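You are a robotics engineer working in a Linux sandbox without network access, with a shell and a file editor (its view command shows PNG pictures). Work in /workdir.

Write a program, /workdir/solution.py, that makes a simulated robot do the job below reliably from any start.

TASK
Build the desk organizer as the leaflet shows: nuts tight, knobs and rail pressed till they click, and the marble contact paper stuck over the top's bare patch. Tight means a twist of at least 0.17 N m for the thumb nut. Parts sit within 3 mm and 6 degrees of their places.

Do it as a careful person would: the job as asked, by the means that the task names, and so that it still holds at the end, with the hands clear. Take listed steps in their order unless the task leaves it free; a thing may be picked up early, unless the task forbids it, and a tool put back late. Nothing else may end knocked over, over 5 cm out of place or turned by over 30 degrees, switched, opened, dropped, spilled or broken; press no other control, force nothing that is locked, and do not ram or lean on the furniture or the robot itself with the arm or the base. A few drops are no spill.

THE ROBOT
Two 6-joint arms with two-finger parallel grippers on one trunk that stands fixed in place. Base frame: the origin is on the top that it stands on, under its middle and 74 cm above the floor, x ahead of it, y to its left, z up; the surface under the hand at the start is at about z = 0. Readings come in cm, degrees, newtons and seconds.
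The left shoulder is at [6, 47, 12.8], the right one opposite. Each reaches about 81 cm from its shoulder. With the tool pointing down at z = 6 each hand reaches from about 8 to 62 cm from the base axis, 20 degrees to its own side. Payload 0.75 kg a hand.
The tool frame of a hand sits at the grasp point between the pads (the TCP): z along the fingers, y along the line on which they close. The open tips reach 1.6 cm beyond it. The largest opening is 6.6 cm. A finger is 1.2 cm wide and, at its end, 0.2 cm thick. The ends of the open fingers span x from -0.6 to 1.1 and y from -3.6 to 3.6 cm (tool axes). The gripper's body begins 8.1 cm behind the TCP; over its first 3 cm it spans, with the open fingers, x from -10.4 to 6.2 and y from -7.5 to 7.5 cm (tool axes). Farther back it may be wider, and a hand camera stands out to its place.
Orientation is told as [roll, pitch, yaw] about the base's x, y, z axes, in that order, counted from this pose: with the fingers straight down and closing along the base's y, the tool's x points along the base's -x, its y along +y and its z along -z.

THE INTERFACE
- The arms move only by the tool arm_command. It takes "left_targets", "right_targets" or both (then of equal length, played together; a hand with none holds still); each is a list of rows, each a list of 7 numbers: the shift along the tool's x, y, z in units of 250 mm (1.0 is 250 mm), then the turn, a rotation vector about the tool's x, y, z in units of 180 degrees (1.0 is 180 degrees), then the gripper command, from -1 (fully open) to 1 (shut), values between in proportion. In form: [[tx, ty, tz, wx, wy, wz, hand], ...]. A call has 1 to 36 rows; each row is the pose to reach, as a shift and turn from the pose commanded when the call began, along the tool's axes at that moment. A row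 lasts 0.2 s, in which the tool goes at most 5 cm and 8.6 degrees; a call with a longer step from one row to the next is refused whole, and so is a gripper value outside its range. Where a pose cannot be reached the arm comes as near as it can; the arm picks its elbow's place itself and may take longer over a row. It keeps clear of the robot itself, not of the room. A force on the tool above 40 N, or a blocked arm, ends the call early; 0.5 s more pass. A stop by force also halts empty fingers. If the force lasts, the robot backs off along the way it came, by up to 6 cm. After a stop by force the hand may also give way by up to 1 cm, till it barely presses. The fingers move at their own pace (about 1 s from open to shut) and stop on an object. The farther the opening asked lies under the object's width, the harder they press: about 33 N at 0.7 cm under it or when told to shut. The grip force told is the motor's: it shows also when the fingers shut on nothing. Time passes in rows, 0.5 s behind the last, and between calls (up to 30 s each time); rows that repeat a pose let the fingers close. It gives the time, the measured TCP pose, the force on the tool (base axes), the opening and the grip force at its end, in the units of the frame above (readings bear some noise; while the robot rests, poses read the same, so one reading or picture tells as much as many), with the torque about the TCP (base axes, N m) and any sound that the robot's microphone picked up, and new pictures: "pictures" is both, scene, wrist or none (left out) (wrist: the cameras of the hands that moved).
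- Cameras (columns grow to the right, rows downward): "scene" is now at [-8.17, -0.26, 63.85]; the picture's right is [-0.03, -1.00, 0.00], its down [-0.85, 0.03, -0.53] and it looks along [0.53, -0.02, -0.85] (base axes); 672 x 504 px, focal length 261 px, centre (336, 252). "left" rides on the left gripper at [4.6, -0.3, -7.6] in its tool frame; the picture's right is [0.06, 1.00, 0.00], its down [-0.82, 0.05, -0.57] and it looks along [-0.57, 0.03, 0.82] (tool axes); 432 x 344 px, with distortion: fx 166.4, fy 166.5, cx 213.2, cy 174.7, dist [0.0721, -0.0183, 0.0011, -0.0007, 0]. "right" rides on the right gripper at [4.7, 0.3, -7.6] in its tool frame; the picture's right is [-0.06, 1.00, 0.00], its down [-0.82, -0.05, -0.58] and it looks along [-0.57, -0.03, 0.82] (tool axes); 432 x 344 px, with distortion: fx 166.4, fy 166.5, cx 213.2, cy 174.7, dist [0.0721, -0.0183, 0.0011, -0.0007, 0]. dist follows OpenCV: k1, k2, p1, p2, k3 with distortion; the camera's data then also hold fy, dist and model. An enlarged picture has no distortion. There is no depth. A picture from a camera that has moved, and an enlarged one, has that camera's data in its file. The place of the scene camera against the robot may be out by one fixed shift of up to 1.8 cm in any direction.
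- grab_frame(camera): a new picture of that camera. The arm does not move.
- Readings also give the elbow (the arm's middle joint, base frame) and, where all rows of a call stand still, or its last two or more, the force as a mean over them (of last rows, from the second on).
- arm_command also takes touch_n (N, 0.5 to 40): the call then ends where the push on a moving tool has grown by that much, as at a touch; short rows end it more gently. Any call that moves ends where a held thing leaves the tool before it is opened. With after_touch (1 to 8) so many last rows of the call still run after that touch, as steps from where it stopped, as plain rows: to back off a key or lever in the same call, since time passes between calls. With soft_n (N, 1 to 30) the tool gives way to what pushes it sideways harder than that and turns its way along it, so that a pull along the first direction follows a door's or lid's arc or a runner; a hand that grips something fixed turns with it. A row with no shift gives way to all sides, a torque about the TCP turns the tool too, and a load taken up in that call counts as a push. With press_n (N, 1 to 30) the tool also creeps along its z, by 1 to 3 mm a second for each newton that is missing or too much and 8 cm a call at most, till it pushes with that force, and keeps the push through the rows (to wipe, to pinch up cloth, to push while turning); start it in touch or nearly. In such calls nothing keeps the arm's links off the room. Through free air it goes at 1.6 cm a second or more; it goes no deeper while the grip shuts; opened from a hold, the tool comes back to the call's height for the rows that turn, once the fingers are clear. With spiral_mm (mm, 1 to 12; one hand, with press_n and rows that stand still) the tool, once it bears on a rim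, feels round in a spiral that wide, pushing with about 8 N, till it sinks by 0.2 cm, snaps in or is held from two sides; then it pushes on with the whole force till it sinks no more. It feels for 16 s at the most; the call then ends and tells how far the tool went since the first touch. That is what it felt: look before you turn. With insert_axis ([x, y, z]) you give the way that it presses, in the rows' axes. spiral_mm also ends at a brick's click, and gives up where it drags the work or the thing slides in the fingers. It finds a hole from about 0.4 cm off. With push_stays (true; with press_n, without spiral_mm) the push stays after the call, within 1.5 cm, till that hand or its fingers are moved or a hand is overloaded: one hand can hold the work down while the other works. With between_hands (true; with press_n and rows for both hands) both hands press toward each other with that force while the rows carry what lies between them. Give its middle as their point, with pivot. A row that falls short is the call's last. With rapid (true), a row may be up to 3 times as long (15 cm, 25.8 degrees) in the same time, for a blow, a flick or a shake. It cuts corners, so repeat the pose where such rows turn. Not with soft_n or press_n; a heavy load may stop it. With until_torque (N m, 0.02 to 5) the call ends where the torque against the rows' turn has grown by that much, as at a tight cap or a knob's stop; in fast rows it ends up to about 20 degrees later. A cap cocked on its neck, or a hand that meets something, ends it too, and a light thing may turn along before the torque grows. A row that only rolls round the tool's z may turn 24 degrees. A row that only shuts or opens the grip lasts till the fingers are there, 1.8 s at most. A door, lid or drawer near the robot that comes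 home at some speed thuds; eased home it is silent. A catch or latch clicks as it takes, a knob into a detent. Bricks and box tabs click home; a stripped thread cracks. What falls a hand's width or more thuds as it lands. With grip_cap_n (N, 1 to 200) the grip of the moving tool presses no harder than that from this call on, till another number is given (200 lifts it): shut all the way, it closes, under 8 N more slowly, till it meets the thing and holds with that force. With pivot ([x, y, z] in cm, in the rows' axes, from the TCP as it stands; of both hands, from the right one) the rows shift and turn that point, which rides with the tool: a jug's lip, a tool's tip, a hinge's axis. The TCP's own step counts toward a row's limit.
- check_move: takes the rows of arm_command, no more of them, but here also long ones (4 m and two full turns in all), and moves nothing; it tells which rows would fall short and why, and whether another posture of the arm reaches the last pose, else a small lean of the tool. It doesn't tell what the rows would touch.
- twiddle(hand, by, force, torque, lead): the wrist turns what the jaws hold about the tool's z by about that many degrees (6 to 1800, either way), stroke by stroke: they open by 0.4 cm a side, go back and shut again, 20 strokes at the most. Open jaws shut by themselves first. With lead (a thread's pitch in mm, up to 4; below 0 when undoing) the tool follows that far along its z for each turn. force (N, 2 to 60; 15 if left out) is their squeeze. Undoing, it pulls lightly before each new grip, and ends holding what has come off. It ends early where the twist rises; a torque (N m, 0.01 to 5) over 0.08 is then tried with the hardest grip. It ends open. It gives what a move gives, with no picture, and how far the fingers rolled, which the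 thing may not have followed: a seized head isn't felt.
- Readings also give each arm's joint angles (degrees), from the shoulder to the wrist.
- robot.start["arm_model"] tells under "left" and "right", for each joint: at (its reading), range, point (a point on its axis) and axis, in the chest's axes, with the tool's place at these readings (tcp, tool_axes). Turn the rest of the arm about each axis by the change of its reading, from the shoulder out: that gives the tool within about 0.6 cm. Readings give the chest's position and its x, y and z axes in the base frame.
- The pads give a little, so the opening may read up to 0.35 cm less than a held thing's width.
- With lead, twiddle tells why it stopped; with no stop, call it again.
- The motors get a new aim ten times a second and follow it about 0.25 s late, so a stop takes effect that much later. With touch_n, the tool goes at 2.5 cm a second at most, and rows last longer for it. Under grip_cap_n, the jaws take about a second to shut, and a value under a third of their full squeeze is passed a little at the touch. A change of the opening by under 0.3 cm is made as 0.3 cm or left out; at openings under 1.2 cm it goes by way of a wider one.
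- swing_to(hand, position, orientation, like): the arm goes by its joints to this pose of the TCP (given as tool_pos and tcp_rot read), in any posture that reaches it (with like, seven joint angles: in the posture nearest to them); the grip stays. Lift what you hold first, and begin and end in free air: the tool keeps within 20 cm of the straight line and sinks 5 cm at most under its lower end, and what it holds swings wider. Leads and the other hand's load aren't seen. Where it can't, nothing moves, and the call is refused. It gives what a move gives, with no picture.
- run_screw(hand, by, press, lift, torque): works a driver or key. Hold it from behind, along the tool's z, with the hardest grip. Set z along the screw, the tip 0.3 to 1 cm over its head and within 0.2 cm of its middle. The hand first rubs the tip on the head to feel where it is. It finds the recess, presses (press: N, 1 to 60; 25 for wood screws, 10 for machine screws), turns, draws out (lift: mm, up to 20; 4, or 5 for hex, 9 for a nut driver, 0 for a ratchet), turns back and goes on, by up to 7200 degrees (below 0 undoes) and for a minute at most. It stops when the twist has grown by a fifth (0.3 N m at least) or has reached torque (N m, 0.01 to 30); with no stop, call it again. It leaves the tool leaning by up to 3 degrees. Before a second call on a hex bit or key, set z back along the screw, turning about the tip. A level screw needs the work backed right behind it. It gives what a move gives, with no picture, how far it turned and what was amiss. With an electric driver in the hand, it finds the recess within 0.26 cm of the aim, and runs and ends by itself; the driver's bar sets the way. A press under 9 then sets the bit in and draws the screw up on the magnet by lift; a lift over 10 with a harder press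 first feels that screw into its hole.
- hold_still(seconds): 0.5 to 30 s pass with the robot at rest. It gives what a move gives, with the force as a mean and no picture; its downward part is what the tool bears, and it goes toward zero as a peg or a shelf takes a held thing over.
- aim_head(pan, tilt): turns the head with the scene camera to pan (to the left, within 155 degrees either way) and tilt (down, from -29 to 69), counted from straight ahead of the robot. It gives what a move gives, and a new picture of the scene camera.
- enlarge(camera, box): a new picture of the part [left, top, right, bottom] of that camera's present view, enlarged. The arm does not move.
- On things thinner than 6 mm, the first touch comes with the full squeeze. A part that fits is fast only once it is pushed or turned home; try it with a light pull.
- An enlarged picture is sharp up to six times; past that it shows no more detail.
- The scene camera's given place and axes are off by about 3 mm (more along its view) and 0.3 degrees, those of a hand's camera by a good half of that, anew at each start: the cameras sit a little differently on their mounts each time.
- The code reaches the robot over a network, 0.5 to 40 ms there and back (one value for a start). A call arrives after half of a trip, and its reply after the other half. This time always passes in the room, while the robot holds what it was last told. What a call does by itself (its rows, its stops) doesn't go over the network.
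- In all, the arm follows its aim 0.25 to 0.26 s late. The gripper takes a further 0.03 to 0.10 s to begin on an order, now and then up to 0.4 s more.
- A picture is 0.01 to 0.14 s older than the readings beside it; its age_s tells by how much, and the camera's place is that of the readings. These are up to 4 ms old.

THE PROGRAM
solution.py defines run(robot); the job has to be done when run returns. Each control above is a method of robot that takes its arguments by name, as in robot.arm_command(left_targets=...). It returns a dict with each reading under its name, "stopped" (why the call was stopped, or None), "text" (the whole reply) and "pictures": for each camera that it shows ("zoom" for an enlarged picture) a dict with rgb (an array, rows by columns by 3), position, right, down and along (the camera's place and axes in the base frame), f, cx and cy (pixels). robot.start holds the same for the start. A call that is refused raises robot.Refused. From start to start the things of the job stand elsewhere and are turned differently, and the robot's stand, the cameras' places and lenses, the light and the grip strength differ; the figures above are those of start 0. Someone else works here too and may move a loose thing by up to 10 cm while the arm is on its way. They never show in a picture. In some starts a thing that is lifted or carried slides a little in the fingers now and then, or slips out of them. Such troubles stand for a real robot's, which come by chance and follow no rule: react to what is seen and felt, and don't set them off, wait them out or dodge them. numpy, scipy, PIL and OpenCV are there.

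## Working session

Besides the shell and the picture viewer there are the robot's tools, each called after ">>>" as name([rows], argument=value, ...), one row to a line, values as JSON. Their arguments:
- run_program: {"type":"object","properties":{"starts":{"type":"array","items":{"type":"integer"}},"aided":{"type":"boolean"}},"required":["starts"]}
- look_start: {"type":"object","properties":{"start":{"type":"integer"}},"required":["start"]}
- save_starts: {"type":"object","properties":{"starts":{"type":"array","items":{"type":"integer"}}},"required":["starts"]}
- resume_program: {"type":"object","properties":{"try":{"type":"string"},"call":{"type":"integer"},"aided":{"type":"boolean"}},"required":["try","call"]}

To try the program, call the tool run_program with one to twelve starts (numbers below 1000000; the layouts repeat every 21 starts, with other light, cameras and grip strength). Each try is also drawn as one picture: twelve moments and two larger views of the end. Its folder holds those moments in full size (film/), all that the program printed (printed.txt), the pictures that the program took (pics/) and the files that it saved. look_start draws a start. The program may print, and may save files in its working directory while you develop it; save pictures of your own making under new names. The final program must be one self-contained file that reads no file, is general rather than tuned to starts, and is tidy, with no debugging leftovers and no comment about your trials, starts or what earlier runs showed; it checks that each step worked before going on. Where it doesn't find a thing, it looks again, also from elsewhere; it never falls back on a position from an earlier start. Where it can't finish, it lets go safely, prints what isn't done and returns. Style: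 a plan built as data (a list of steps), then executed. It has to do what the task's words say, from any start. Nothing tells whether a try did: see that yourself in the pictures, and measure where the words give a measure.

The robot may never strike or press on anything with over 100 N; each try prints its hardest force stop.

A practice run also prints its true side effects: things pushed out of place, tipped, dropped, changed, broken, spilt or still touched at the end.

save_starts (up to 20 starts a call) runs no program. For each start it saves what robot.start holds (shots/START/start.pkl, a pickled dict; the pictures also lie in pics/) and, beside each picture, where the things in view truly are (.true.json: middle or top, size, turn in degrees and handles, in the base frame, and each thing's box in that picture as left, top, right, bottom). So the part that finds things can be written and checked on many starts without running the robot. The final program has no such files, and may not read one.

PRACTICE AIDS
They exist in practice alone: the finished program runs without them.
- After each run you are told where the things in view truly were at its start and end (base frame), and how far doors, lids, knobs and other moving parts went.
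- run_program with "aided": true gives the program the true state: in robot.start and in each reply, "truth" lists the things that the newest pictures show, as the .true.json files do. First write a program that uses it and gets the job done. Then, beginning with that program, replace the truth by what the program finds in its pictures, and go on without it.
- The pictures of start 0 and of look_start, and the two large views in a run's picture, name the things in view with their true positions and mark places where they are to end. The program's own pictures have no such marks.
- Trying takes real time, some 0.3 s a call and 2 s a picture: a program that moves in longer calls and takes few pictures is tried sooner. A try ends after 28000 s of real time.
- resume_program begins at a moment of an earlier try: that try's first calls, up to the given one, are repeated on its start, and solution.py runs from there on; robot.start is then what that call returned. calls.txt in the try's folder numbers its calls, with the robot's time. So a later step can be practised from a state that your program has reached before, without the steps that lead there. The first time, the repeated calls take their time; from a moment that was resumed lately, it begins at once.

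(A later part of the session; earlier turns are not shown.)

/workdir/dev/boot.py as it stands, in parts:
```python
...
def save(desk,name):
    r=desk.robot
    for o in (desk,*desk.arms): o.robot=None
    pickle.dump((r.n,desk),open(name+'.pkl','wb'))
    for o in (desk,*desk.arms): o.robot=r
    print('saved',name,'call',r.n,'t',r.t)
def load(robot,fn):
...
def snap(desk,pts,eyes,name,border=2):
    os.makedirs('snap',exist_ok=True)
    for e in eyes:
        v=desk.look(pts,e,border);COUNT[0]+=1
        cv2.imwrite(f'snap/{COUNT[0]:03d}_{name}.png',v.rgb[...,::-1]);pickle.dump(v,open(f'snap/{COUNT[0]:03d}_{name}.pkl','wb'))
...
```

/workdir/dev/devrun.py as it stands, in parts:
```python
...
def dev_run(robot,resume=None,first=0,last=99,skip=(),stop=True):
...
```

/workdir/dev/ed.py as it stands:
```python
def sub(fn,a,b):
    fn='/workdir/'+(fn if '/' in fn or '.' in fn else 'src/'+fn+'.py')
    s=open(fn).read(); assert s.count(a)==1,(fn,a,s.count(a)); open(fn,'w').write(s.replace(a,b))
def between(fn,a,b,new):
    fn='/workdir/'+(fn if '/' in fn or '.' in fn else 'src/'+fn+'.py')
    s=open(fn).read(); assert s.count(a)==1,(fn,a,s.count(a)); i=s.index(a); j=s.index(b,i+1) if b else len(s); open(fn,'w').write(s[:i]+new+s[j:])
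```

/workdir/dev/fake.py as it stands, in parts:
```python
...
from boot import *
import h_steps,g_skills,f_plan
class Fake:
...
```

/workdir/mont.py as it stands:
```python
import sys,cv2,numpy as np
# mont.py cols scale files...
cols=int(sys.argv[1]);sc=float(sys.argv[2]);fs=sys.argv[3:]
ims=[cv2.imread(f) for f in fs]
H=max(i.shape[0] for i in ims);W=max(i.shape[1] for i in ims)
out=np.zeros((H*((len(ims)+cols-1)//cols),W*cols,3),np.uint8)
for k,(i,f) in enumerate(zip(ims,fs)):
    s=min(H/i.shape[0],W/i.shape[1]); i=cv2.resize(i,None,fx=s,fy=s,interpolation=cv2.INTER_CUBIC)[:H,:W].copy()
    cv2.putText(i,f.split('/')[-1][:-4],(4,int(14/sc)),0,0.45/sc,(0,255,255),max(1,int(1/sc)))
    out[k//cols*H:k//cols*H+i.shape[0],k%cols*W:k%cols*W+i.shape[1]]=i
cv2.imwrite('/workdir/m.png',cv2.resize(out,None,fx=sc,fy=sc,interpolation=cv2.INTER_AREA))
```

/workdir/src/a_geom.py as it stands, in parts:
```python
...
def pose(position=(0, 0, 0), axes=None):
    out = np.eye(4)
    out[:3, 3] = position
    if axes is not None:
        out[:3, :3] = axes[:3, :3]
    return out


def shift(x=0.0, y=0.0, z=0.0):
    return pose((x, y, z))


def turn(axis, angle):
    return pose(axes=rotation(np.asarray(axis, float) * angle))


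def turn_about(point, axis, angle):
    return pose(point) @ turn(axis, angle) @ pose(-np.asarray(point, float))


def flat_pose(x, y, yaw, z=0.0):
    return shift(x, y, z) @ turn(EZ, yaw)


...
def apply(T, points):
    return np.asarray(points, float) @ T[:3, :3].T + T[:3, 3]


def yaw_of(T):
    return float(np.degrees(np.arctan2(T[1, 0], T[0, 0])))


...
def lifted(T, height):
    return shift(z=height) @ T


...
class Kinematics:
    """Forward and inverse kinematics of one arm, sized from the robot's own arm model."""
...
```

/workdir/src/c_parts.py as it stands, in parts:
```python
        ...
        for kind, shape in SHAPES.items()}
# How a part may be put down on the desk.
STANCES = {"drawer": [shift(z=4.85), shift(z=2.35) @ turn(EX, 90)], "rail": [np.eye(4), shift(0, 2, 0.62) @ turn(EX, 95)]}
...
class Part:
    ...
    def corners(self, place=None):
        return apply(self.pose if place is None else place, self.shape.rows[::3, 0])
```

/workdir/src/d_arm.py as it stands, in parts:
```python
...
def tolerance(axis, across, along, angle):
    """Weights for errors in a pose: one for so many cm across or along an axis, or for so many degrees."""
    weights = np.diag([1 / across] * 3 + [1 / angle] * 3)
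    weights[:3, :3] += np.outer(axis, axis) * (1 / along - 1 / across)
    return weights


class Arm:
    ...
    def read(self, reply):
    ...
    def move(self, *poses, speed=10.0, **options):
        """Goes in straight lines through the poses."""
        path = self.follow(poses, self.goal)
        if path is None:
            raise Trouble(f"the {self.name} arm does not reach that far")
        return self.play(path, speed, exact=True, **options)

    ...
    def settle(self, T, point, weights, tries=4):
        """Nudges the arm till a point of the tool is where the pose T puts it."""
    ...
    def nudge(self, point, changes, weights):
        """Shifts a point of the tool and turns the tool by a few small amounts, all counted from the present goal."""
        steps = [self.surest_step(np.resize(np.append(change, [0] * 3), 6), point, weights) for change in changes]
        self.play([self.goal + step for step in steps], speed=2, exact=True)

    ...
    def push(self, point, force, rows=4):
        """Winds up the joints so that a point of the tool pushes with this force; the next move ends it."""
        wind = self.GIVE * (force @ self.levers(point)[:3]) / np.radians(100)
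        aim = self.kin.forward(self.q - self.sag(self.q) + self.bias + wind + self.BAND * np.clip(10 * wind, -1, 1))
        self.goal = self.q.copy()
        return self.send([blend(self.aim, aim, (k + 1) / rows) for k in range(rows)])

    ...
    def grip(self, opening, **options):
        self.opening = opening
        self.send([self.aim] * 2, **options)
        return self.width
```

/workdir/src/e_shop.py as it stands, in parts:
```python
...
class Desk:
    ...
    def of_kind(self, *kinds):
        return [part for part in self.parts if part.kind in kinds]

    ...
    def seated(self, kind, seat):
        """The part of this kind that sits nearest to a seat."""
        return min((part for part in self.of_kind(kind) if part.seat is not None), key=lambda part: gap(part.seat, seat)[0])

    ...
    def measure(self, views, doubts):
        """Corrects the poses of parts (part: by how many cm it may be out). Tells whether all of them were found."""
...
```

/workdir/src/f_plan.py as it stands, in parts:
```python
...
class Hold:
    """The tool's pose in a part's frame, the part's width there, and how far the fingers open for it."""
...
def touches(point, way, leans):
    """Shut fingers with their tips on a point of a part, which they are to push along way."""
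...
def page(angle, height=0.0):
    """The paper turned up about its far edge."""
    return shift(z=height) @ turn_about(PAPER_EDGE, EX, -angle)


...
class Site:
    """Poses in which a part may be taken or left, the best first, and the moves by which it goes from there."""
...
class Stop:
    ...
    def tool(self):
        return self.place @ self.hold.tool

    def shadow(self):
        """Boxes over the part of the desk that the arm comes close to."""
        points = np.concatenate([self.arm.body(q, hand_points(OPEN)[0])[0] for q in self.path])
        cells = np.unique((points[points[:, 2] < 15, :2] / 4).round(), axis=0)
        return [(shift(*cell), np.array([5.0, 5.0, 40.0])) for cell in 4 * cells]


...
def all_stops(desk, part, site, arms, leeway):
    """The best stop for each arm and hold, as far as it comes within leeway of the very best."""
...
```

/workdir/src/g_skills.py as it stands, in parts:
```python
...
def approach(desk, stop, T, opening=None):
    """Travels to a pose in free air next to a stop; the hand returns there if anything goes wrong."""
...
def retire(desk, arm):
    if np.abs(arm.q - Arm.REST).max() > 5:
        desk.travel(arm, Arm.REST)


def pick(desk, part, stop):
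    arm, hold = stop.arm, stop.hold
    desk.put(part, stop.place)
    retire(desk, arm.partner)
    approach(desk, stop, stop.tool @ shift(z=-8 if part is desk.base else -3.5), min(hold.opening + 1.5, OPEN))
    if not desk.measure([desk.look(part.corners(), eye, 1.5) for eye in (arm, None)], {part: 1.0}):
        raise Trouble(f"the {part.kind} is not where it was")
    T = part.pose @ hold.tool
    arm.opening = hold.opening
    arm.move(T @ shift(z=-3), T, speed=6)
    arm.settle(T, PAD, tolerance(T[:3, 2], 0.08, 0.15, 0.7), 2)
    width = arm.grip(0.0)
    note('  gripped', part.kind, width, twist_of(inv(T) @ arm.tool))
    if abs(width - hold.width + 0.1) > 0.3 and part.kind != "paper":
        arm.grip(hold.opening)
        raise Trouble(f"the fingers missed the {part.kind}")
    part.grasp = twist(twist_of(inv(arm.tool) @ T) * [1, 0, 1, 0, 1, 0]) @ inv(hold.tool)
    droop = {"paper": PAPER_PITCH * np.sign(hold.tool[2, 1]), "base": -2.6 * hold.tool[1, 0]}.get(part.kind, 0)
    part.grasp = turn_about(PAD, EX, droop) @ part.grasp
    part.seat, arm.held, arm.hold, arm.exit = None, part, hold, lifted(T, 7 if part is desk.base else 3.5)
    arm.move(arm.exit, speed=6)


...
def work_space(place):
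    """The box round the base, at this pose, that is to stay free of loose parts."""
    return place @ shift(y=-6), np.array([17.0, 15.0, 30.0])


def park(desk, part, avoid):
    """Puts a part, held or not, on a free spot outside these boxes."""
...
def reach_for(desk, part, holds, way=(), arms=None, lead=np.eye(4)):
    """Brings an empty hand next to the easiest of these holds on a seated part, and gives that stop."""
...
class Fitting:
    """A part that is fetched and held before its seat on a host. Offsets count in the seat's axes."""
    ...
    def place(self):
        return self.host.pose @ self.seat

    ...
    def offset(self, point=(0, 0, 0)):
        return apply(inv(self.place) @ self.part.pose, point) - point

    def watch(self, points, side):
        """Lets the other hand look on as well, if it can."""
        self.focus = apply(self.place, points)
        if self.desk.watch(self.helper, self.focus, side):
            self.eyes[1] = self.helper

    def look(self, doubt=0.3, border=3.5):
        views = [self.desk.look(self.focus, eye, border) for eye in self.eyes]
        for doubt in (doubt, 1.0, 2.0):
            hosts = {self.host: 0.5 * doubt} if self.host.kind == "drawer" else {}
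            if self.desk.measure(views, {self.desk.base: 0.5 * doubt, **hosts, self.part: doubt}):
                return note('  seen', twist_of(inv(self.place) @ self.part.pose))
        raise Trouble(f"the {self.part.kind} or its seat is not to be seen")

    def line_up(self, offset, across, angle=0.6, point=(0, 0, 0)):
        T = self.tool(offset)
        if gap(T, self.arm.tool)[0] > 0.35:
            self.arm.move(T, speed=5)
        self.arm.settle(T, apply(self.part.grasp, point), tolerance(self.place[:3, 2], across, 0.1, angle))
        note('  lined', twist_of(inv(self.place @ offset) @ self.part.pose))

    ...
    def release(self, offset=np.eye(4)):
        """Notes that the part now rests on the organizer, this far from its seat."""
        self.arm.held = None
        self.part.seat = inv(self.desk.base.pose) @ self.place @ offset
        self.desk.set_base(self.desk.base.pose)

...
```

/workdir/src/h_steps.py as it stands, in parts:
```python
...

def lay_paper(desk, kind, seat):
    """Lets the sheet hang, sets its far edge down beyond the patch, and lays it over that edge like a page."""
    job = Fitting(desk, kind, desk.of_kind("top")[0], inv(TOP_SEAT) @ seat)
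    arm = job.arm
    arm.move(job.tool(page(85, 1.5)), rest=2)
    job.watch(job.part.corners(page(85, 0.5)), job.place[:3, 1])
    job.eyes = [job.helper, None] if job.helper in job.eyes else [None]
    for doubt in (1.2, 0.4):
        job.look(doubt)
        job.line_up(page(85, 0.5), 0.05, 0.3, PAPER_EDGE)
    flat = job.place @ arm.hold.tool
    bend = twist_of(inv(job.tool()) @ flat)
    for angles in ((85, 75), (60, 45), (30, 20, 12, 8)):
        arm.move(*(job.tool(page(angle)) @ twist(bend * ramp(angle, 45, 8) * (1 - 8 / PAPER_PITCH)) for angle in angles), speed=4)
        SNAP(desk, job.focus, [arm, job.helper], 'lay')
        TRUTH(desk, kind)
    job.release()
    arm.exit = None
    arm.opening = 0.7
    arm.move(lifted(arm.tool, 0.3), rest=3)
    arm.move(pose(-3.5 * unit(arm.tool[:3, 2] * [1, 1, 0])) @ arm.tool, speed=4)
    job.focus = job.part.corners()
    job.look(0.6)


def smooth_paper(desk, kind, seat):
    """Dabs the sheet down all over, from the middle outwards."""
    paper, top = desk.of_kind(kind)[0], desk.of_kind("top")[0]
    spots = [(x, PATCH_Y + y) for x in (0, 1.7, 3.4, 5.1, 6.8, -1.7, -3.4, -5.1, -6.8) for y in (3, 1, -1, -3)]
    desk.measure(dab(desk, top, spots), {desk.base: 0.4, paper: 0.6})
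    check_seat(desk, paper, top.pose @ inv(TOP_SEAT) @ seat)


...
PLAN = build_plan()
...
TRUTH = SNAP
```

View /workdir/m.png

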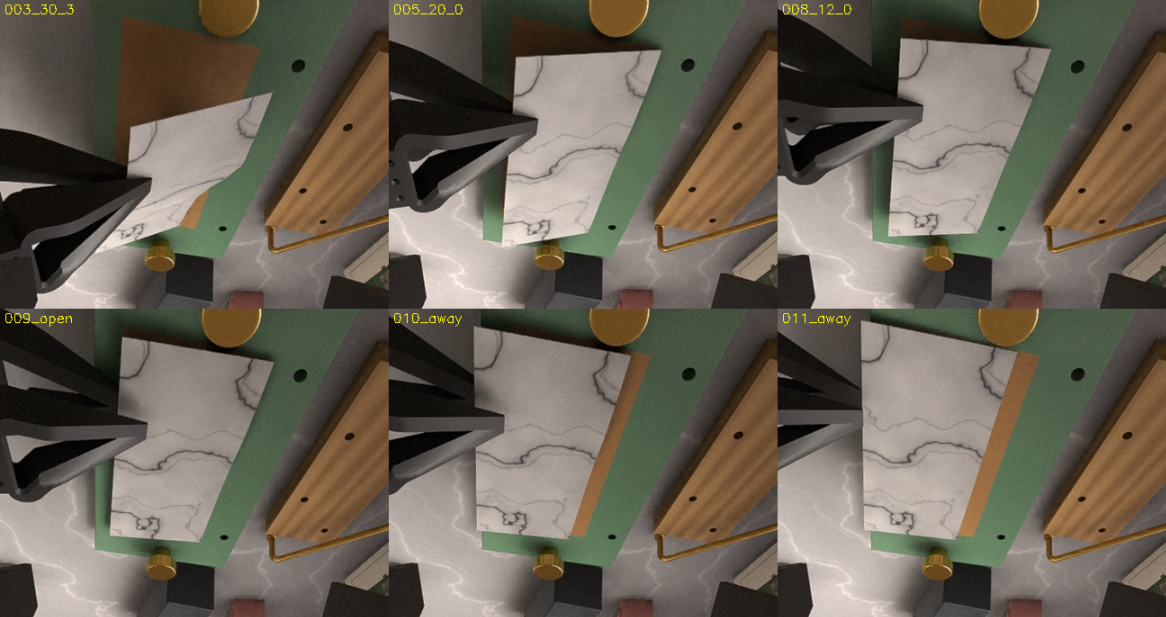

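```bash
cd /workdir; cat > /tmp/e.py <<'EOF'
from ed import *
between('h_steps','def lay_paper','def smooth_paper','''def lay_paper(desk, kind, seat):
    """Sets the sheet's far edge down, lays it over that edge like a page, and pins it while the fingers draw out."""
    top = desk.seated("top", TOP_SEAT)
    job = Fitting(desk, kind, top, inv(TOP_SEAT) @ seat)
    arm, helper = job.arm, job.helper
    job.watch(job.part.corners(page(12)), EZ)
    job.eyes = [helper, None] if helper in job.eyes else [None]
    arm.move(job.tool(page(20, 1)), job.tool(page(12)), speed=3, rest=2)
    job.look(1.2)
    for _ in range(4):
        if max(norm(job.offset(PAPER_EDGE + x * EX)[:2]) for x in (-7.8, 7.8)) > 0.08:
            job.line_up(page(12), 0.04, 0.25)
            job.look()
    held_at = apply(arm.hold.tool, PAD)[0]
    stop = reach_for(desk, top, touches([held_at, PATCH_Y + 2.5, 0.65], -EZ, (0, 15, 30)), arms=[helper])
    helper.move(lifted(stop.tool, 0.5), speed=4)
    helper.settle(lifted(stop.tool, 0.3), TIP, tolerance(EZ, 0.2, 0.1, 2), 2)
    helper.nudge(TIP, [-0.4 * EZ], tolerance(EZ, 0.03, 0.1, 2))
    helper.push(TIP, -6 * EZ)
    TRUTH(desk, kind)
    job.release()
    arm.opening = 1.2
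    arm.move(lifted(arm.tool, 0.2), rest=3)
    arm.exit = pose(-3.5 * job.place[:3, 1]) @ arm.tool
    arm.move(arm.exit, speed=3)
    TRUTH(desk, kind)
    helper.move(helper.exit, speed=5)


''')
sub('g_skills','lifted(T, 7 if part is desk.base else 3.5)','lifted(T, {"base": 7, "paper": 6}.get(part.kind, 3.5))')
sub('g_skills','''    arm.move(arm.exit, speed=6)
''','''    arm.move(arm.exit, speed=3 if part.kind == "paper" else 6)
''')
sub('c_parts','# How a part may be put down','''BULK["paper"] = np.concatenate([BULK["paper"], BULK["paper"] - 4 * EZ])
# How a part may be put down''')
EOF
cd dev; python3 - < /tmp/e.py; cd ..; cat > solution.py <<'EOF'
import sys;sys.path.insert(0,'/workdir/dev')
from devrun import *
def run(robot): dev_run(robot,resume='/workdir/runs/025_start0/end.pkl',first=10)
EOF
cd dev; python3 fake.py 0
```

```text
0 <32,1,-87:12> nut*R5 papeR4 
   !!lay the paper over the patch: Trouble('the top is out of reach')
 drawR5 PARK:knob draw*R4 sim 775 cpu 18
```

>>> resume_program(try="025_start0", call=484, aided=true)

```text
start 0: the program ran to its end; ended at 577 s after 11 calls; force stops 0; side effects: none; picture: runs/032_start0/film.png
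truly, at the start (base frame, cm): organizer base middle [32.0, 0.7, 4.2], turned -87.0 degrees; short upright middle [27.4, 40.1, 3.6], turned -81.0 degrees; short upright middle [29.4, 27.7, 3.6], turned -81.0 degrees; short upright middle [32.9, 34.6, 3.6], turned -81.0 degrees; back panel middle [37.5, 35.4, 3.6], turned -81.0 degrees; top panel middle [42.0, 36.1, 6.6], turned -81.0 degrees; little drawer middle [48.3, -28.7, 4.9], turned 103.0 degrees; little drawer middle [32.0, -45.2, 4.9], turned -179.0 degrees; tall cup middle [16.0, -27.1, 4.5], turned -104.0 degrees; short cup middle [8.9, -7.8, 2.3], turned -84.0 degrees; marble contact paper middle [35.8, -26.8, 6.0], turned -98.0 degrees; thumb nut middle [22.2, -8.1, 1.1], turned 173.0 degrees; thumb nut middle [63.0, -26.9, 1.1], turned 103.0 degrees; drawer knob middle [53.0, 30.0, 1.3], turned 25.0 degrees; drawer knob middle [19.3, 10.4, 1.3], turned 72.0 degrees; brass rail middle [49.3, -5.3, 2.1], turned 46.0 degrees
truly, at the end (base frame, cm): organizer base middle [32.1, 0.5, 4.2], turned -88.0 degrees; short upright middle [31.8, -4.1, 3.8], turned -178.0 degrees; short upright middle [31.3, 11.9, 3.8], turned -178.0 degrees; short upright middle [31.5, 3.9, 3.8], turned 2.0 degrees; back panel middle [36.9, 4.0, 3.8], turned -88.0 degrees; top panel middle [32.0, 3.9, 7.0], turned -88.0 degrees; little drawer middle [48.3, -28.7, 4.9], turned 103.0 degrees; little drawer middle [32.0, -45.2, 4.9], turned -179.0 degrees; tall cup middle [16.0, -27.1, 4.5], turned -105.0 degrees; short cup middle [8.9, -7.8, 2.3], turned -84.0 degrees; marble contact paper middle [37.2, -77.9, 4.0], turned 104.0 degrees; thumb nut middle [31.6, 14.1, 8.4], turned 7.0 degrees; thumb nut middle [32.3, -6.3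, 8.4], turned 1.0 degrees; drawer knob middle [53.0, 30.0, 1.3], turned 25.0 degrees; drawer knob middle [19.3, 10.4, 1.3], turned 72.0 degrees; brass rail middle [49.3, -5.3, 2.1], turned 46.0 degrees
10 lay the paper over the patch FAILED Trouble('the right arm was stopped: stopped in row 9 (right hand): the held thing left the tool; the commanded pose is now the measured one') call 493
```

```bash
cd /workdir; cat runs/032_start0/log.txt | cut -c1-200; cat runs/032_start0/notes.txt | head -20; python3 mont.py 3 0.62 runs/032_start0/film/*{07,08,09,10,11,12}*.* 2>&1 | tail -1; ls runs/032_start0/film
```

```text
485 t564.2 arm_command {'left_targets': 15}  left joints allow a turn about the tool's z of: [170.0, -170.0]
486 t570.0 arm_command {'right_targets': 26}  right joints allow a turn about the tool's z of: [120.0, -230.0]
487 t570.0 enlarge {'camera': 'right', 'box': [75, 0, 320, 195]}  
488 t570.0 enlarge {'camera': 'scene', 'box': [380, 210, 476, 282]}  
489 t571.7 arm_command {'right_targets': 5}  right joints allow a turn about the tool's z of: [110.0, -230.0]
490 t572.6 arm_command {'right_targets': 2}  right joints allow a turn about the tool's z of: [110.0, -230.0]
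491 t573.5 arm_command {'right_targets': 2}  right joints allow a turn about the tool's z of: [110.0, -230.0]
492 t574.7 arm_command {'right_targets': 2}  right joints allow a turn about the tool's z of: [110.0, -230.0]
493 t577.4 arm_command {'right_targets': 12} stopped in row 9 (right hand): the held thing left the tool; the commanded pose is now the measured one right joints allow a turn about the tool's z of: [1
494 t577.4 enlarge {'camera': 'scene', 'box': [250, 208, 409, 327]}  
495 t577.4 grab_frame {'camera': 'scene'}  taken
#### 10 lay the paper over the patch call 484 t 0
leg paper True right 3.41 1.2 [ 72.23  16.67 135.12 -83.37  67.55  57.5 ] [ 86.05  47.32  65.73 -68.35  76.97  18.09] []
  [fit 1 call 488]
  measure paper 0.95 [31, 31] [-0.18 -0.31  0.   -0.    0.   -0.07]
  gripped paper 0.35 [-0.02 -0.23  0.1   0.75 -0.04  0.39]
Traceback (most recent call last):
  File "/workdir/src/g_skills.py", line 42, in pick
    arm.move(arm.exit, speed=3 if part.kind == "paper" else 6)
    ~~~~~~~~^^^^^^^^^^^^^^^^^^^^^^^^^^^^^^^^^^^^^^^^^^^^^^^^^^
  File "/workdir/src/d_arm.py", line 208, in move
    return self.play(path, speed, exact=True, **options)
           ~~~~~~~~~^^^^^^^^^^^^^^^^^^^^^^^^^^^^^^^^^^^^
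  File "/workdir/src/d_arm.py", line 190, in play
    raise Trouble(f"the {self.name} arm was stopped: {reply['stopped']}")
d_arm.Trouble: the right arm was stopped: stopped in row 9 (right hand): the held thing left the tool; the commanded pose is now the measured one

  TRUE paper [78.53  2.36  4.  ] yaw -168 tilt 179 [3.7, 4.3]
AttributeError: 'NoneType' object has no attribute 'shape'
00_560s.png
01_560s.png
02_560s.png
03_560s.png
04_560s.png
05_560s.png
06_577s.png
07_577s.png
08_577s.png
09_577s.png
10_577s.png
11_577s.png
```

View /workdir/runs/032_start0/film.png

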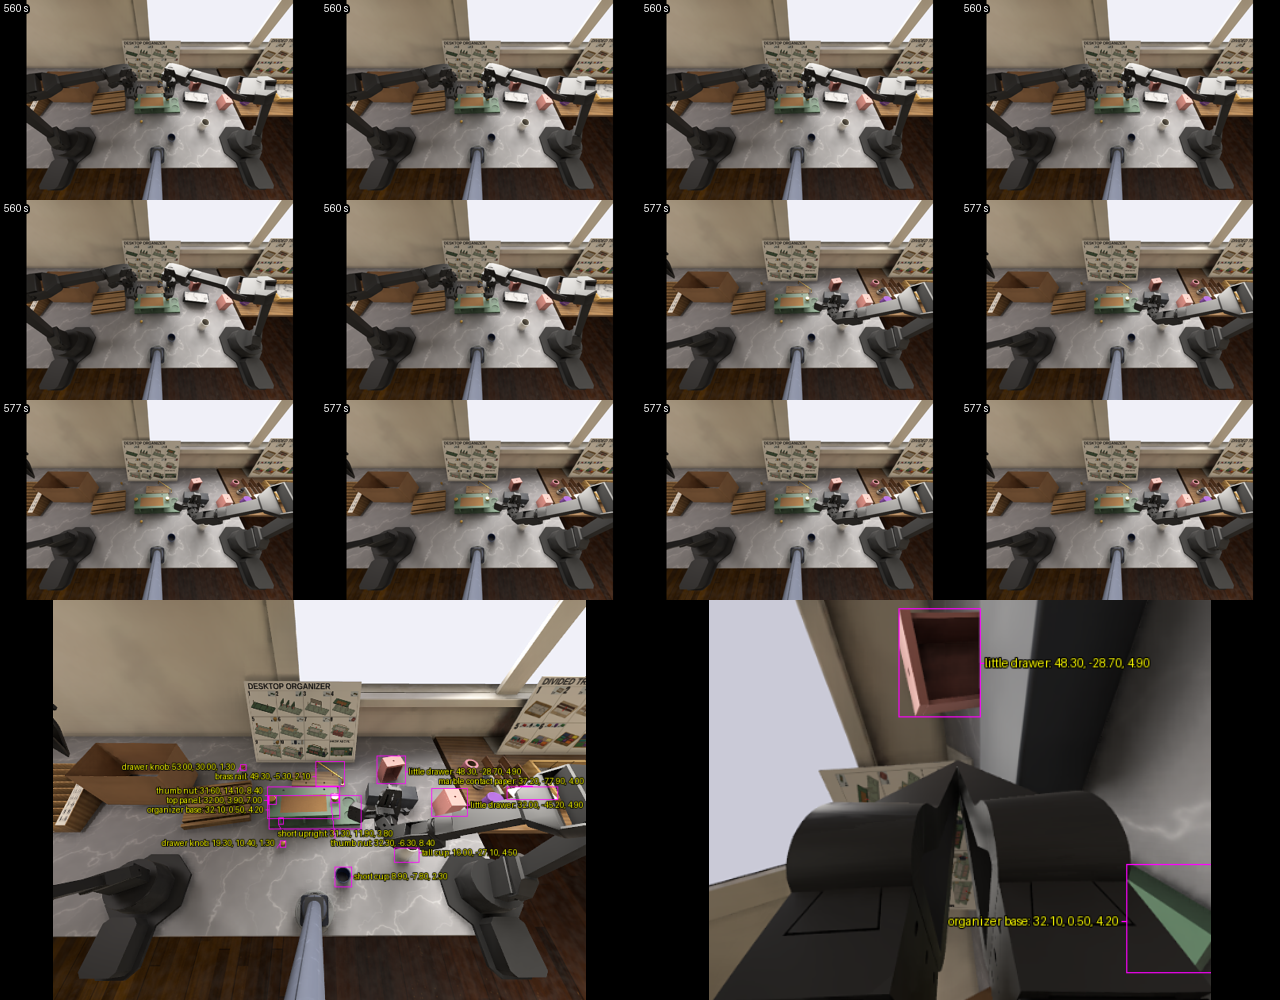

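```bash
cd /workdir; cat > solution.py <<'EOF'
import sys;sys.path.insert(0,'/workdir/dev')
from devrun import *
def run(robot):
    desk=load(robot,'/workdir/runs/025_start0/end.pkl');L,R=desk.arms
    part=desk.of_kind('paper')[0];place=desk.base.pose@PLAN[10].seat
    P=35
    holds=[Hold(shift(6.9,-2.8)@turn(EY,-P)@turn(EZ,yaw)@h.tool,0.3,2.2,((yaw-75)/45)**2) for yaw in (45,60,75,90) for h in fan([0,0,0],EY,EZ,0,0,[0])]
    stop=all_stops(desk,part,Site([part.pose],holds=holds),[R],1)[0]
    arm,hold=stop.arm,stop.hold;retire(desk,L);print(hold.tool[:3,2],stop.q,stop.cost,[b.kind for b in stop.blockers])
    for b in stop.blockers: park(desk,b,stop.shadow()+[work_space(desk.base.pose)])
    approach(desk, stop, stop.tool @ shift(z=-3.5), 3.7)
    focus=np.vstack([part.corners(),part.corners()+10*EZ])
    desk.watch(L,focus,part.pose[:3,1])
    def tell(name,rel=True):
        tr=desk.robot.grab_frame(camera='left')['truth'];B=[t for t in tr if t['name']=='top panel'];B=flat_pose(*B[0]['centre'][:2],B[0]['yaw']) if B and rel else np.eye(4)
        print(name,desk.robot.n,[(apply(inv(B),t['centre']).round(1).tolist(),round(t['yaw']-yaw_of(B)),t['tilt'],t['foot_top_z']) for t in tr if 'paper' in t['name'] or 'peel' in t['name'] and not rel],arm.width,arm.heard)
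        snap(desk,focus,[L if rel else None],name,3)
    desk.measure([desk.look(part.corners(), eye, 1.5) for eye in (arm, None)], {part: 1.0})
    T = part.pose @ hold.tool;S=part.pose.copy()
    arm.opening = 2.2
    arm.move(T @ shift(z=-3), T, speed=6)
    arm.settle(T, PAD, tolerance(T[:3, 2], 0.08, 0.15, 0.7), 2)
    arm.grip(0.0);tell('grip',0)
    def at(S,x,z,p): return S@shift(x,0,z)@turn_about([6.9,0,0],EY,P-p)@hold.tool
    for s in (2,4,6,8,10,12,15): arm.move(at(S,-min(s,10),s,min(P+8*s,80)),speed=4);tell(f'up{s}',0)
    arm.move(at(S,-10,20,80))
    retire(desk,L)
    pg=place@page(12)
    arm.move(at(pg,-14,18,80),rest=3)
    focus=np.vstack([part.corners(pg),part.corners(pg)+5*EZ]);desk.watch(L,focus,place[:3,1])
    for x,z,p in ((-14,15,80),(-11,12,70),(-7,8,60),(-3,4,45),(-.8,2,35),(-.2,.8,25)):
        arm.move(at(pg,x,z,p),speed=5,rest=2);tell(f'lay{z}')
    arm.move(at(pg,.3,.8,25),speed=5,rest=2);tell(f'pull')
    arm.move(at(pg,-.7,.8,25),speed=5,rest=2);tell(f'push')
    arm.move(at(pg@shift(y=.5),-.2,.8,25),speed=5,rest=2);tell(f'side')
EOF
```

```text
(no output)
```

>>> resume_program(try="025_start0", call=484, aided=true)

```text
start 0: the program crashed; ended at 625 s after 51 calls; force stops 0; side effects: org film is still touched; picture: runs/033_start0/film.png
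truly, at the start (base frame, cm): organizer base middle [32.0, 0.7, 4.2], turned -87.0 degrees; short upright middle [27.4, 40.1, 3.6], turned -81.0 degrees; short upright middle [29.4, 27.7, 3.6], turned -81.0 degrees; short upright middle [32.9, 34.6, 3.6], turned -81.0 degrees; back panel middle [37.5, 35.4, 3.6], turned -81.0 degrees; top panel middle [42.0, 36.1, 6.6], turned -81.0 degrees; little drawer middle [48.3, -28.7, 4.9], turned 103.0 degrees; little drawer middle [32.0, -45.2, 4.9], turned -179.0 degrees; tall cup middle [16.0, -27.1, 4.5], turned -104.0 degrees; short cup middle [8.9, -7.8, 2.3], turned -84.0 degrees; marble contact paper middle [35.8, -26.8, 6.0], turned -98.0 degrees; thumb nut middle [22.2, -8.1, 1.1], turned 173.0 degrees; thumb nut middle [63.0, -26.9, 1.1], turned 103.0 degrees; drawer knob middle [53.0, 30.0, 1.3], turned 25.0 degrees; drawer knob middle [19.3, 10.4, 1.3], turned 72.0 degrees; brass rail middle [49.3, -5.3, 2.1], turned 46.0 degrees
truly, at the end (base frame, cm): organizer base middle [32.1, 0.5, 4.2], turned -88.0 degrees; short upright middle [31.8, -4.1, 3.8], turned -178.0 degrees; short upright middle [31.3, 11.9, 3.8], turned -178.0 degrees; top panel middle [32.0, 3.9, 7.0], turned -88.0 degrees; little drawer middle [48.3, -28.7, 4.9], turned 103.0 degrees; little drawer middle [27.6, -22.1, 4.9], turned 0.0 degrees; tall cup middle [16.0, -27.1, 4.5], turned -104.0 degrees; short cup middle [8.9, -7.8, 2.3], turned -84.0 degrees; marble contact paper middle [36.0, -23.6, 18.9], turned -108.0 degrees; thumb nut middle [31.6, 14.1, 8.4], turned 7.0 degrees; thumb nut middle [32.3, -6.3, 8.4], turned 1.0 degrees; drawer knob middle [53.0, 30.0, 1.3], turned 25.0 degrees; drawer knob middle [19.3, 10.4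, 1.3], turned 72.0 degrees; brass rail middle [49.3, -5.3, 2.1], turned 46.0 degrees; peeling block middle [37.6, -26.8, 3.0], turned -99.0 degrees; kraft bag middle [42.8, 62.4, 6.4]
[-0.791  0.259 -0.554] [ -7.456  -5.367 154.028  91.321  51.362 -65.1  ] 4.839725220225886 ['drawer']
grip 511 [([35.8, -26.7, 6.6], -98, 0, [6.0, 7.3]), ([37.6, -27.1, 3.0], -98, 0, [0.0, 6.0])] 0.0 
up2 514 [([35.9, -26.2, 7.2], -99, 0, [6.0, 8.4]), ([37.6, -26.9, 3.0], -99, 0, [0.0, 6.0])] 0.0 
up4 517 [([36.2, -24.6, 8.4], -99, 1, [6.0, 10.7]), ([37.6, -26.8, 3.0], -99, 0, [0.0, 6.0])] 0.0 
up6 520 [([36.3, -23.6, 9.3], -99, 5, [6.0, 12.7]), ([37.6, -26.8, 3.0], -99, 0, [0.0, 6.0])] 0.0 
up8 523 [([36.4, -22.6, 10.4], -100, 64, [6.0, 14.7]), ([37.6, -26.8, 3.0], -99, 0, [0.0, 6.0])] 0.0 
up10 526 [([36.6, -21.7, 11.4], -110, 87, [6.0, 16.8]), ([37.6, -26.8, 3.0], -99, 0, [0.0, 6.0])] 0.0 
up12 529 [([36.4, -20.7, 11.9], -99, 63, [5.1, 18.7]), ([37.6, -26.8, 3.0], -99, 0, [0.0, 6.0])] 0.0 
up15 532 [([35.9, -24.5, 14.0], 86, 96, [6.2, 21.7]), ([37.6, -26.8, 3.0], -99, 0, [0.0, 6.0])] 0.0 
Traceback (most recent call last):
  File "solution.py", line 29, in run
    arm.move(at(pg,-14,18,80),rest=3)
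    ~~~~~~~~^^^^^^^^^^^^^^^^^^^^^^^^^
  File "/workdir/src/d_arm.py", line 207, in move
    raise Trouble(f"the {self.name} arm does not reach that far")
d_arm.Trouble: the right arm does not reach that far
```

```bash
cd /workdir; python3 mont.py 4 0.5 runs/033_start0/snap/*.png; python3 - <<'EOF'
import pickle,numpy as np
s=pickle.load(open('/workdir/shots/0/start.pkl','rb'));print(s['arm_model']['right']['range'])
import sys;sys.path.insert(0,'/workdir/src')
from a_geom import *
k=Kinematics(s['arm_model']['right'],np.array(s['chest position']));print(k.shoulder,k.upper,k.fore,k.hand,k.crank)
EOF
```

```text
[[-175.0, 175.0], [-104.0, 70.0], [0.0, 0.0], [2.0, 178.0], [-175.0, 175.0], [-105.0, 126.0], [-175.0, 175.0]]
[  6.01 -47.01  12.79] 30.5888247567637 30.00695419398643 19.974458691038414 11.219994658422966
```

View /workdir/m.png

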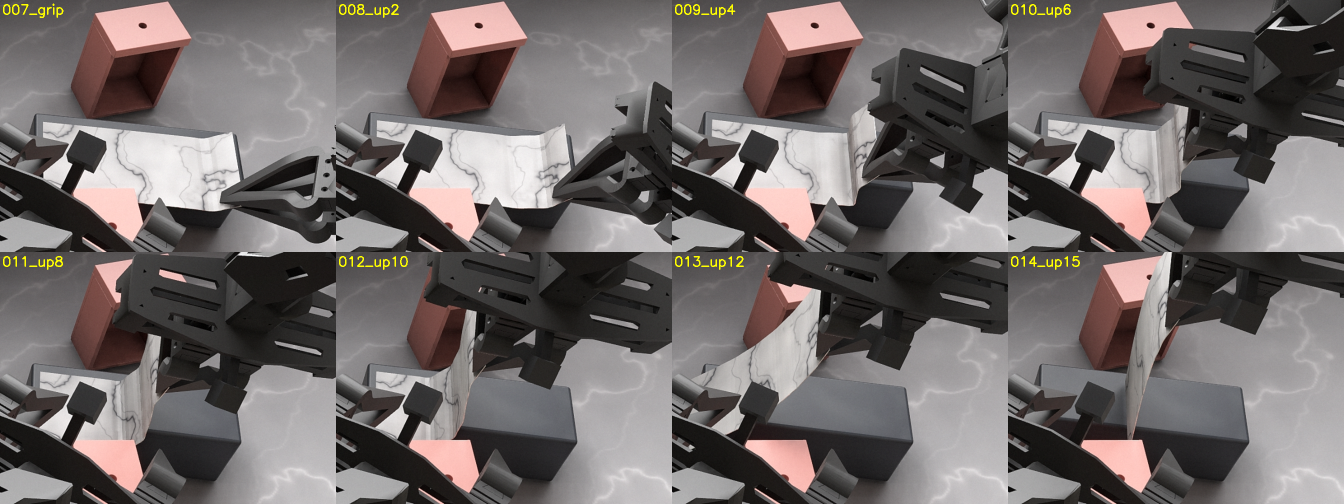

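```bash
cd /workdir; python3 - <<'EOF'
s=open('solution.py').read()
i=s.index("    for s in (2,4")
s=s[:i]+'''    arm.move(at(S,-2,3.5,55),at(S,-7.5,13,55),at(S,-7.5,17,45),speed=5);tell('up',0)
    retire(desk,L)
    pg=place@page(10)
    arc=lambda a,p,r=14.4: at(pg,r*np.cos(np.radians(a))-14.7,r*np.sin(np.radians(a)),p)
    arm.move(lifted(arc(50,35),5),rest=3);save(desk,'held')
    focus=np.vstack([part.corners(pg),part.corners(pg)+5*EZ]);desk.watch(L,focus,place[:3,1]);tell('air')
    for a,p in ((50,35),(35,30),(20,25),(10,25),(3,20)):
        arm.move(arc(a,p,14.7-a/120),speed=5,rest=2);tell(f'lay{a}')
    arm.move(at(pg,.4,.7,20),speed=5,rest=2);tell(f'pull')
    arm.move(at(pg,-.7,.7,20),speed=5,rest=2);tell(f'push')
    arm.move(at(pg@shift(y=.5),-.2,.7,20),speed=5,rest=2);tell(f'side')
    arm.move(at(place,-.1,.8,20),speed=5,rest=2);tell(f'flat')
    arm.move(at(place,.4,.8,20),speed=5,rest=2);tell(f'flatpull')
    arm.move(at(place@shift(y=.5),-.1,.8,20),speed=5,rest=2);tell(f'flatside')
'''
open('solution.py','w').write(s)
EOF
```

```text
(no output)
```

>>> resume_program(try="025_start0", call=484, aided=true)

```text
start 0: the program ran to its end; ended at 647 s after 69 calls; force stops 0; side effects: org film is still touched; org top is still touched; picture: runs/034_start0/film.png
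truly, at the start (base frame, cm): organizer base middle [32.0, 0.7, 4.2], turned -87.0 degrees; short upright middle [27.4, 40.1, 3.6], turned -81.0 degrees; short upright middle [29.4, 27.7, 3.6], turned -81.0 degrees; short upright middle [32.9, 34.6, 3.6], turned -81.0 degrees; back panel middle [37.5, 35.4, 3.6], turned -81.0 degrees; top panel middle [42.0, 36.1, 6.6], turned -81.0 degrees; little drawer middle [48.3, -28.7, 4.9], turned 103.0 degrees; little drawer middle [32.0, -45.2, 4.9], turned -179.0 degrees; tall cup middle [16.0, -27.1, 4.5], turned -104.0 degrees; short cup middle [8.9, -7.8, 2.3], turned -84.0 degrees; marble contact paper middle [35.8, -26.8, 6.0], turned -98.0 degrees; thumb nut middle [22.2, -8.1, 1.1], turned 173.0 degrees; thumb nut middle [63.0, -26.9, 1.1], turned 103.0 degrees; drawer knob middle [53.0, 30.0, 1.3], turned 25.0 degrees; drawer knob middle [19.3, 10.4, 1.3], turned 72.0 degrees; brass rail middle [49.3, -5.3, 2.1], turned 46.0 degrees
truly, at the end (base frame, cm): organizer base middle [32.1, 0.5, 4.2], turned -88.0 degrees; short upright middle [31.8, -4.1, 3.8], turned -178.0 degrees; short upright middle [31.3, 11.9, 3.8], turned -178.0 degrees; short upright middle [31.5, 3.9, 3.8], turned 2.0 degrees; top panel middle [32.0, 3.9, 7.0], turned -88.0 degrees; little drawer middle [48.3, -28.7, 4.9], turned 103.0 degrees; little drawer middle [27.5, -22.1, 4.9], turned 0.0 degrees; tall cup middle [16.0, -27.1, 4.5], turned -104.0 degrees; short cup middle [8.9, -7.8, 2.3], turned -84.0 degrees; marble contact paper middle [31.0, 0.5, 8.7], turned -87.0 degrees; thumb nut middle [31.6, 14.1, 8.4], turned 7.0 degrees; thumb nut middle [32.3, -6.3, 8.4], turned 1.0 degrees; drawer knob middle [53.0, 30.0, 1.3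], turned 25.0 degrees; brass rail middle [49.3, -5.3, 2.1], turned 46.0 degrees; fittings block middle [46.6, 0.3, 0.9], turned -90.0 degrees; peeling block middle [37.6, -27.1, 3.0], turned -98.0 degrees
[-0.791  0.259 -0.554] [ -7.456  -5.367 154.028  91.321  51.362 -65.1  ] 4.839725220225886 ['drawer']
grip 511 [([35.8, -26.7, 6.6], -98, 0, [6.0, 7.2]), ([37.6, -27.1, 3.0], -98, 0, [0.0, 6.0])] 0.0 
up 514 [([35.5, -25.5, 16.1], -68, 89, [8.6, 23.5]), ([37.6, -27.1, 3.0], -98, 0, [0.0, 6.0])] 0.0 
saved held call 517 t 624.4
air 519 [([-0.0, -0.7, 17.2], 55, 82, [9.5, 24.9])] 0.0 
lay50 522 [([-1.7, -0.2, 13.8], 14, 54, [7.4, 20.1])] 0.0 
lay35 525 [([3.5, -0.6, 12.3], 141, 102, [7.4, 17.2])] 0.0 
lay20 528 [([3.7, -0.7, 10.7], 118, 95, [7.4, 14.0])] 0.0 
lay10 531 [([3.8, -0.9, 9.5], 58, 83, [7.4, 11.6])] 0.0 
lay3 534 [([3.9, -1.1, 9.3], 19, 62, [7.4, 11.2])] 0.0 
pull 537 [([4.1, -1.1, 9.3], 10, 44, [7.4, 11.2])] 0.0 
push 540 [([3.3, -1.1, 9.3], 13, 52, [7.4, 11.2])] 0.0 
side 543 [([3.4, -0.7, 9.3], 7, 31, [7.4, 11.2])] 0.0 
flat 546 [([3.4, -1.1, 8.7], 1, 19, [7.4, 10.0])] 0.0 
flatpull 549 [([3.9, -1.1, 8.6], 1, 12, [7.4, 9.9])] 0.0 
flatside 552 [([3.4, -1.1, 8.7], 1, 19, [7.4, 10.0])] 0.0
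```

```bash
cd /workdir; python3 mont.py 4 0.75 $(ls runs/034_start0/snap/*.png | tail -12)
```

```text
(no output)
```

View /workdir/m.png

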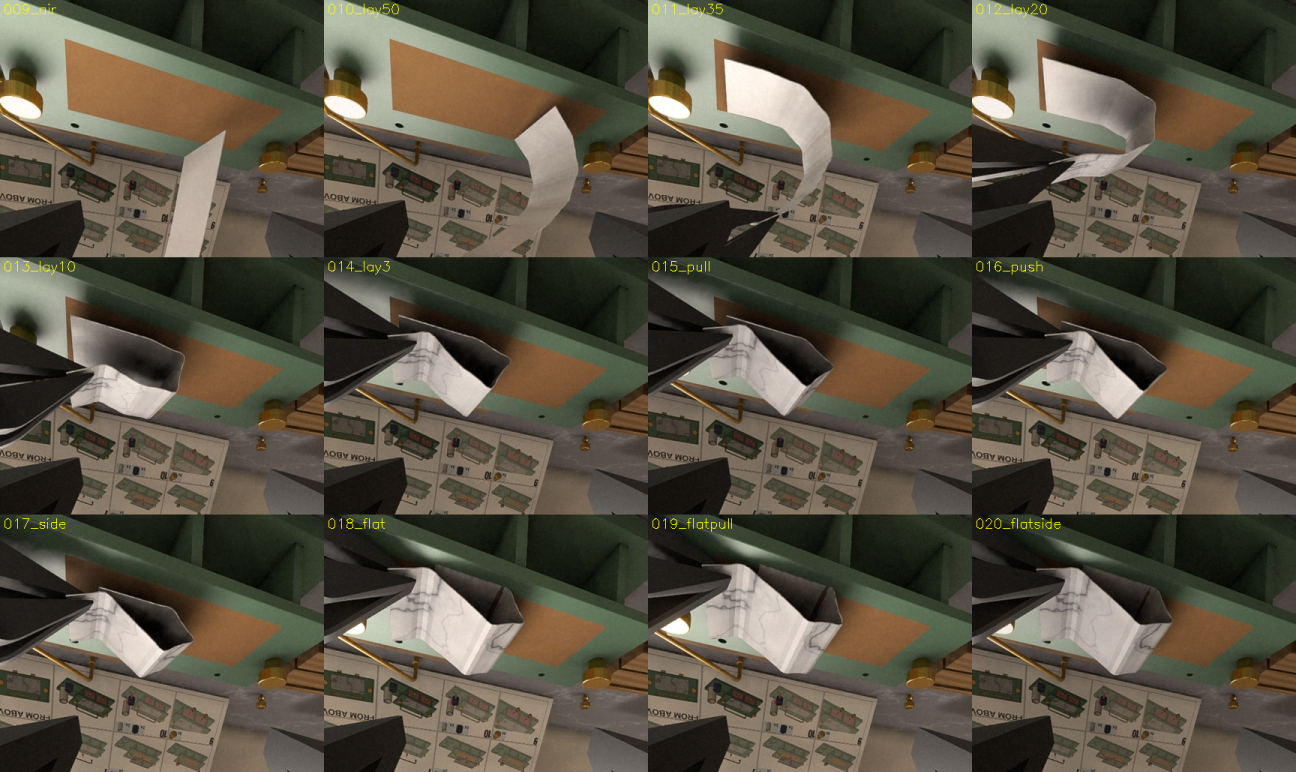

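```bash
cd /workdir; cat > solution.py <<'EOF'
import sys;sys.path.insert(0,'/workdir/dev')
from devrun import *
def run(robot):
    desk=load(robot,'/workdir/runs/034_start0/held.pkl');L,R=desk.arms;arm=R
    part=desk.of_kind('paper')[0];place=desk.base.pose@PLAN[10].seat;top=desk.of_kind('top')[0]
    P=35
    holds=[Hold(shift(6.9,-2.8)@turn(EY,-P)@turn(EZ,75)@h.tool,0.3,2.2,0) for h in fan([0,0,0],EY,EZ,0,0,[0])]
    hold=min(holds,key=lambda h:gap(place@h.tool,arm.tool)[1])
    def tell(name,rel=True,eye=L):
        tr=desk.robot.grab_frame(camera='left')['truth'];B=[t for t in tr if t['name']=='top panel'];B=flat_pose(*B[0]['centre'][:2],B[0]['yaw']) if B and rel else np.eye(4)
        print(name,desk.robot.n,[(apply(inv(B),t['centre']).round(1).tolist(),round(t['yaw']-yaw_of(B)),t['tilt'],t['foot_top_z']) for t in tr if 'paper' in t['name'] or 'peel' in t['name'] and not rel],arm.width,arm.heard)
        snap(desk,focus,[eye],name,3)
    def at(S,x,z,p): return S@shift(x,0,z)@turn_about([6.9,0,0],EY,P-p)@hold.tool
    pg=place
    arm.move(at(pg,-19,18,25),at(pg,-19,10,25),rest=2)
    focus=np.vstack([part.corners(pg),part.corners(pg)+5*EZ]);desk.watch(L,focus,place[:3,1]);tell('air')
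    for x,z,p in ((-14,9,25),(-9,6,25),(-4,3,22),(-1.5,1.2,20),(-.5,.9,20)):
        arm.move(at(pg,x,z,p),speed=5,rest=2);tell(f'lay{z}')
    arm.move(at(pg,.3,.9,20),speed=5,rest=2);tell(f'pull')
    arm.move(at(pg,-.7,.9,20),speed=5,rest=2);tell(f'push')
    arm.move(at(pg@shift(y=.5),-.2,.9,20),speed=5,rest=2);tell(f'side')
    arm.move(at(pg,-.1,.9,20),speed=5,rest=2);tell(f'back');save(desk,'laid')
EOF
```

```text
(no output)
```

>>> resume_program(try="034_start0", call=517, aided=true)

```text
start 0: the program ran to its end; ended at 650 s after 31 calls; force stops 0; side effects: org film is still touched; picture: runs/035_start0/film.png
truly, at the start (base frame, cm): organizer base middle [32.0, 0.7, 4.2], turned -87.0 degrees; short upright middle [27.4, 40.1, 3.6], turned -81.0 degrees; short upright middle [29.4, 27.7, 3.6], turned -81.0 degrees; short upright middle [32.9, 34.6, 3.6], turned -81.0 degrees; back panel middle [37.5, 35.4, 3.6], turned -81.0 degrees; top panel middle [42.0, 36.1, 6.6], turned -81.0 degrees; little drawer middle [48.3, -28.7, 4.9], turned 103.0 degrees; little drawer middle [32.0, -45.2, 4.9], turned -179.0 degrees; tall cup middle [16.0, -27.1, 4.5], turned -104.0 degrees; short cup middle [8.9, -7.8, 2.3], turned -84.0 degrees; marble contact paper middle [35.8, -26.8, 6.0], turned -98.0 degrees; thumb nut middle [22.2, -8.1, 1.1], turned 173.0 degrees; thumb nut middle [63.0, -26.9, 1.1], turned 103.0 degrees; drawer knob middle [53.0, 30.0, 1.3], turned 25.0 degrees; drawer knob middle [19.3, 10.4, 1.3], turned 72.0 degrees; brass rail middle [49.3, -5.3, 2.1], turned 46.0 degrees
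truly, at the end (base frame, cm): organizer base middle [31.9, -1.2, 4.2], turned -87.0 degrees; short upright middle [31.7, -5.8, 3.8], turned -177.0 degrees; short upright middle [30.9, 10.2, 3.8], turned -177.0 degrees; short upright middle [31.3, 2.2, 3.8], turned 3.0 degrees; back panel middle [36.7, 2.5, 3.8], turned -87.0 degrees; top panel middle [31.8, 2.2, 7.0], turned -87.0 degrees; little drawer middle [48.3, -28.7, 4.9], turned 103.0 degrees; little drawer middle [27.5, -22.1, 4.9], turned 0.0 degrees; tall cup middle [16.0, -27.1, 4.5], turned -104.0 degrees; short cup middle [8.9, -7.8, 2.3], turned -84.0 degrees; marble contact paper middle [30.4, 4.1, 8.6], turned -87.0 degrees; thumb nut middle [31.2, 12.4, 8.4], turned 8.0 degrees; thumb nut middle [32.3, -8.0, 8.4], turned 3.0 degrees; drawer knob middle [53.0, 30.0, 1.3], turned 25.0 degrees; drawer knob middle [19.3, 10.4, 1.3], turned 72.0 degrees; brass rail middle [49.3, -5.3, 2.1], turned 46.0 degrees
air 520 [([-13.9, -1.4, 10.8], 0, 81, [3.8, 17.7])] 0.0 
lay9 523 [([-9.6, -1.6, 9.8], 2, 74, [3.0, 16.5])] 0.0 
lay6 526 [([-8.6, -1.5, 10.2], 1, 18, [6.7, 13.6])] 0.0 
lay3 529 [([-4.9, -1.1, 9.7], 0, 4, [8.7, 10.7])] 0.0 
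lay1.2 532 [([-2.3, -1.1, 8.7], 0, 0, [7.4, 10.0])] 0.0 
lay0.9 535 [([-1.9, -1.3, 8.6], 1, 0, [7.4, 9.8])] 0.0 
pull 538 [([-1.9, -1.2, 8.6], 1, 0, [7.4, 9.8])] 0.0 
push 541 [([-1.9, -1.2, 8.6], 0, 0, [7.4, 9.8])] 0.0 
side 544 [([-2.0, -1.2, 8.6], 1, 0, [7.4, 9.9])] 0.0 
back 547 [([-2.0, -1.3, 8.6], 0, 0, [7.4, 9.8])] 0.0 
saved laid call 548 t 649.7
```

```bash
cd /workdir; python3 mont.py 4 0.75 $(ls runs/035_start0/snap/*.png | tail -12)
```

```text
(no output)
```

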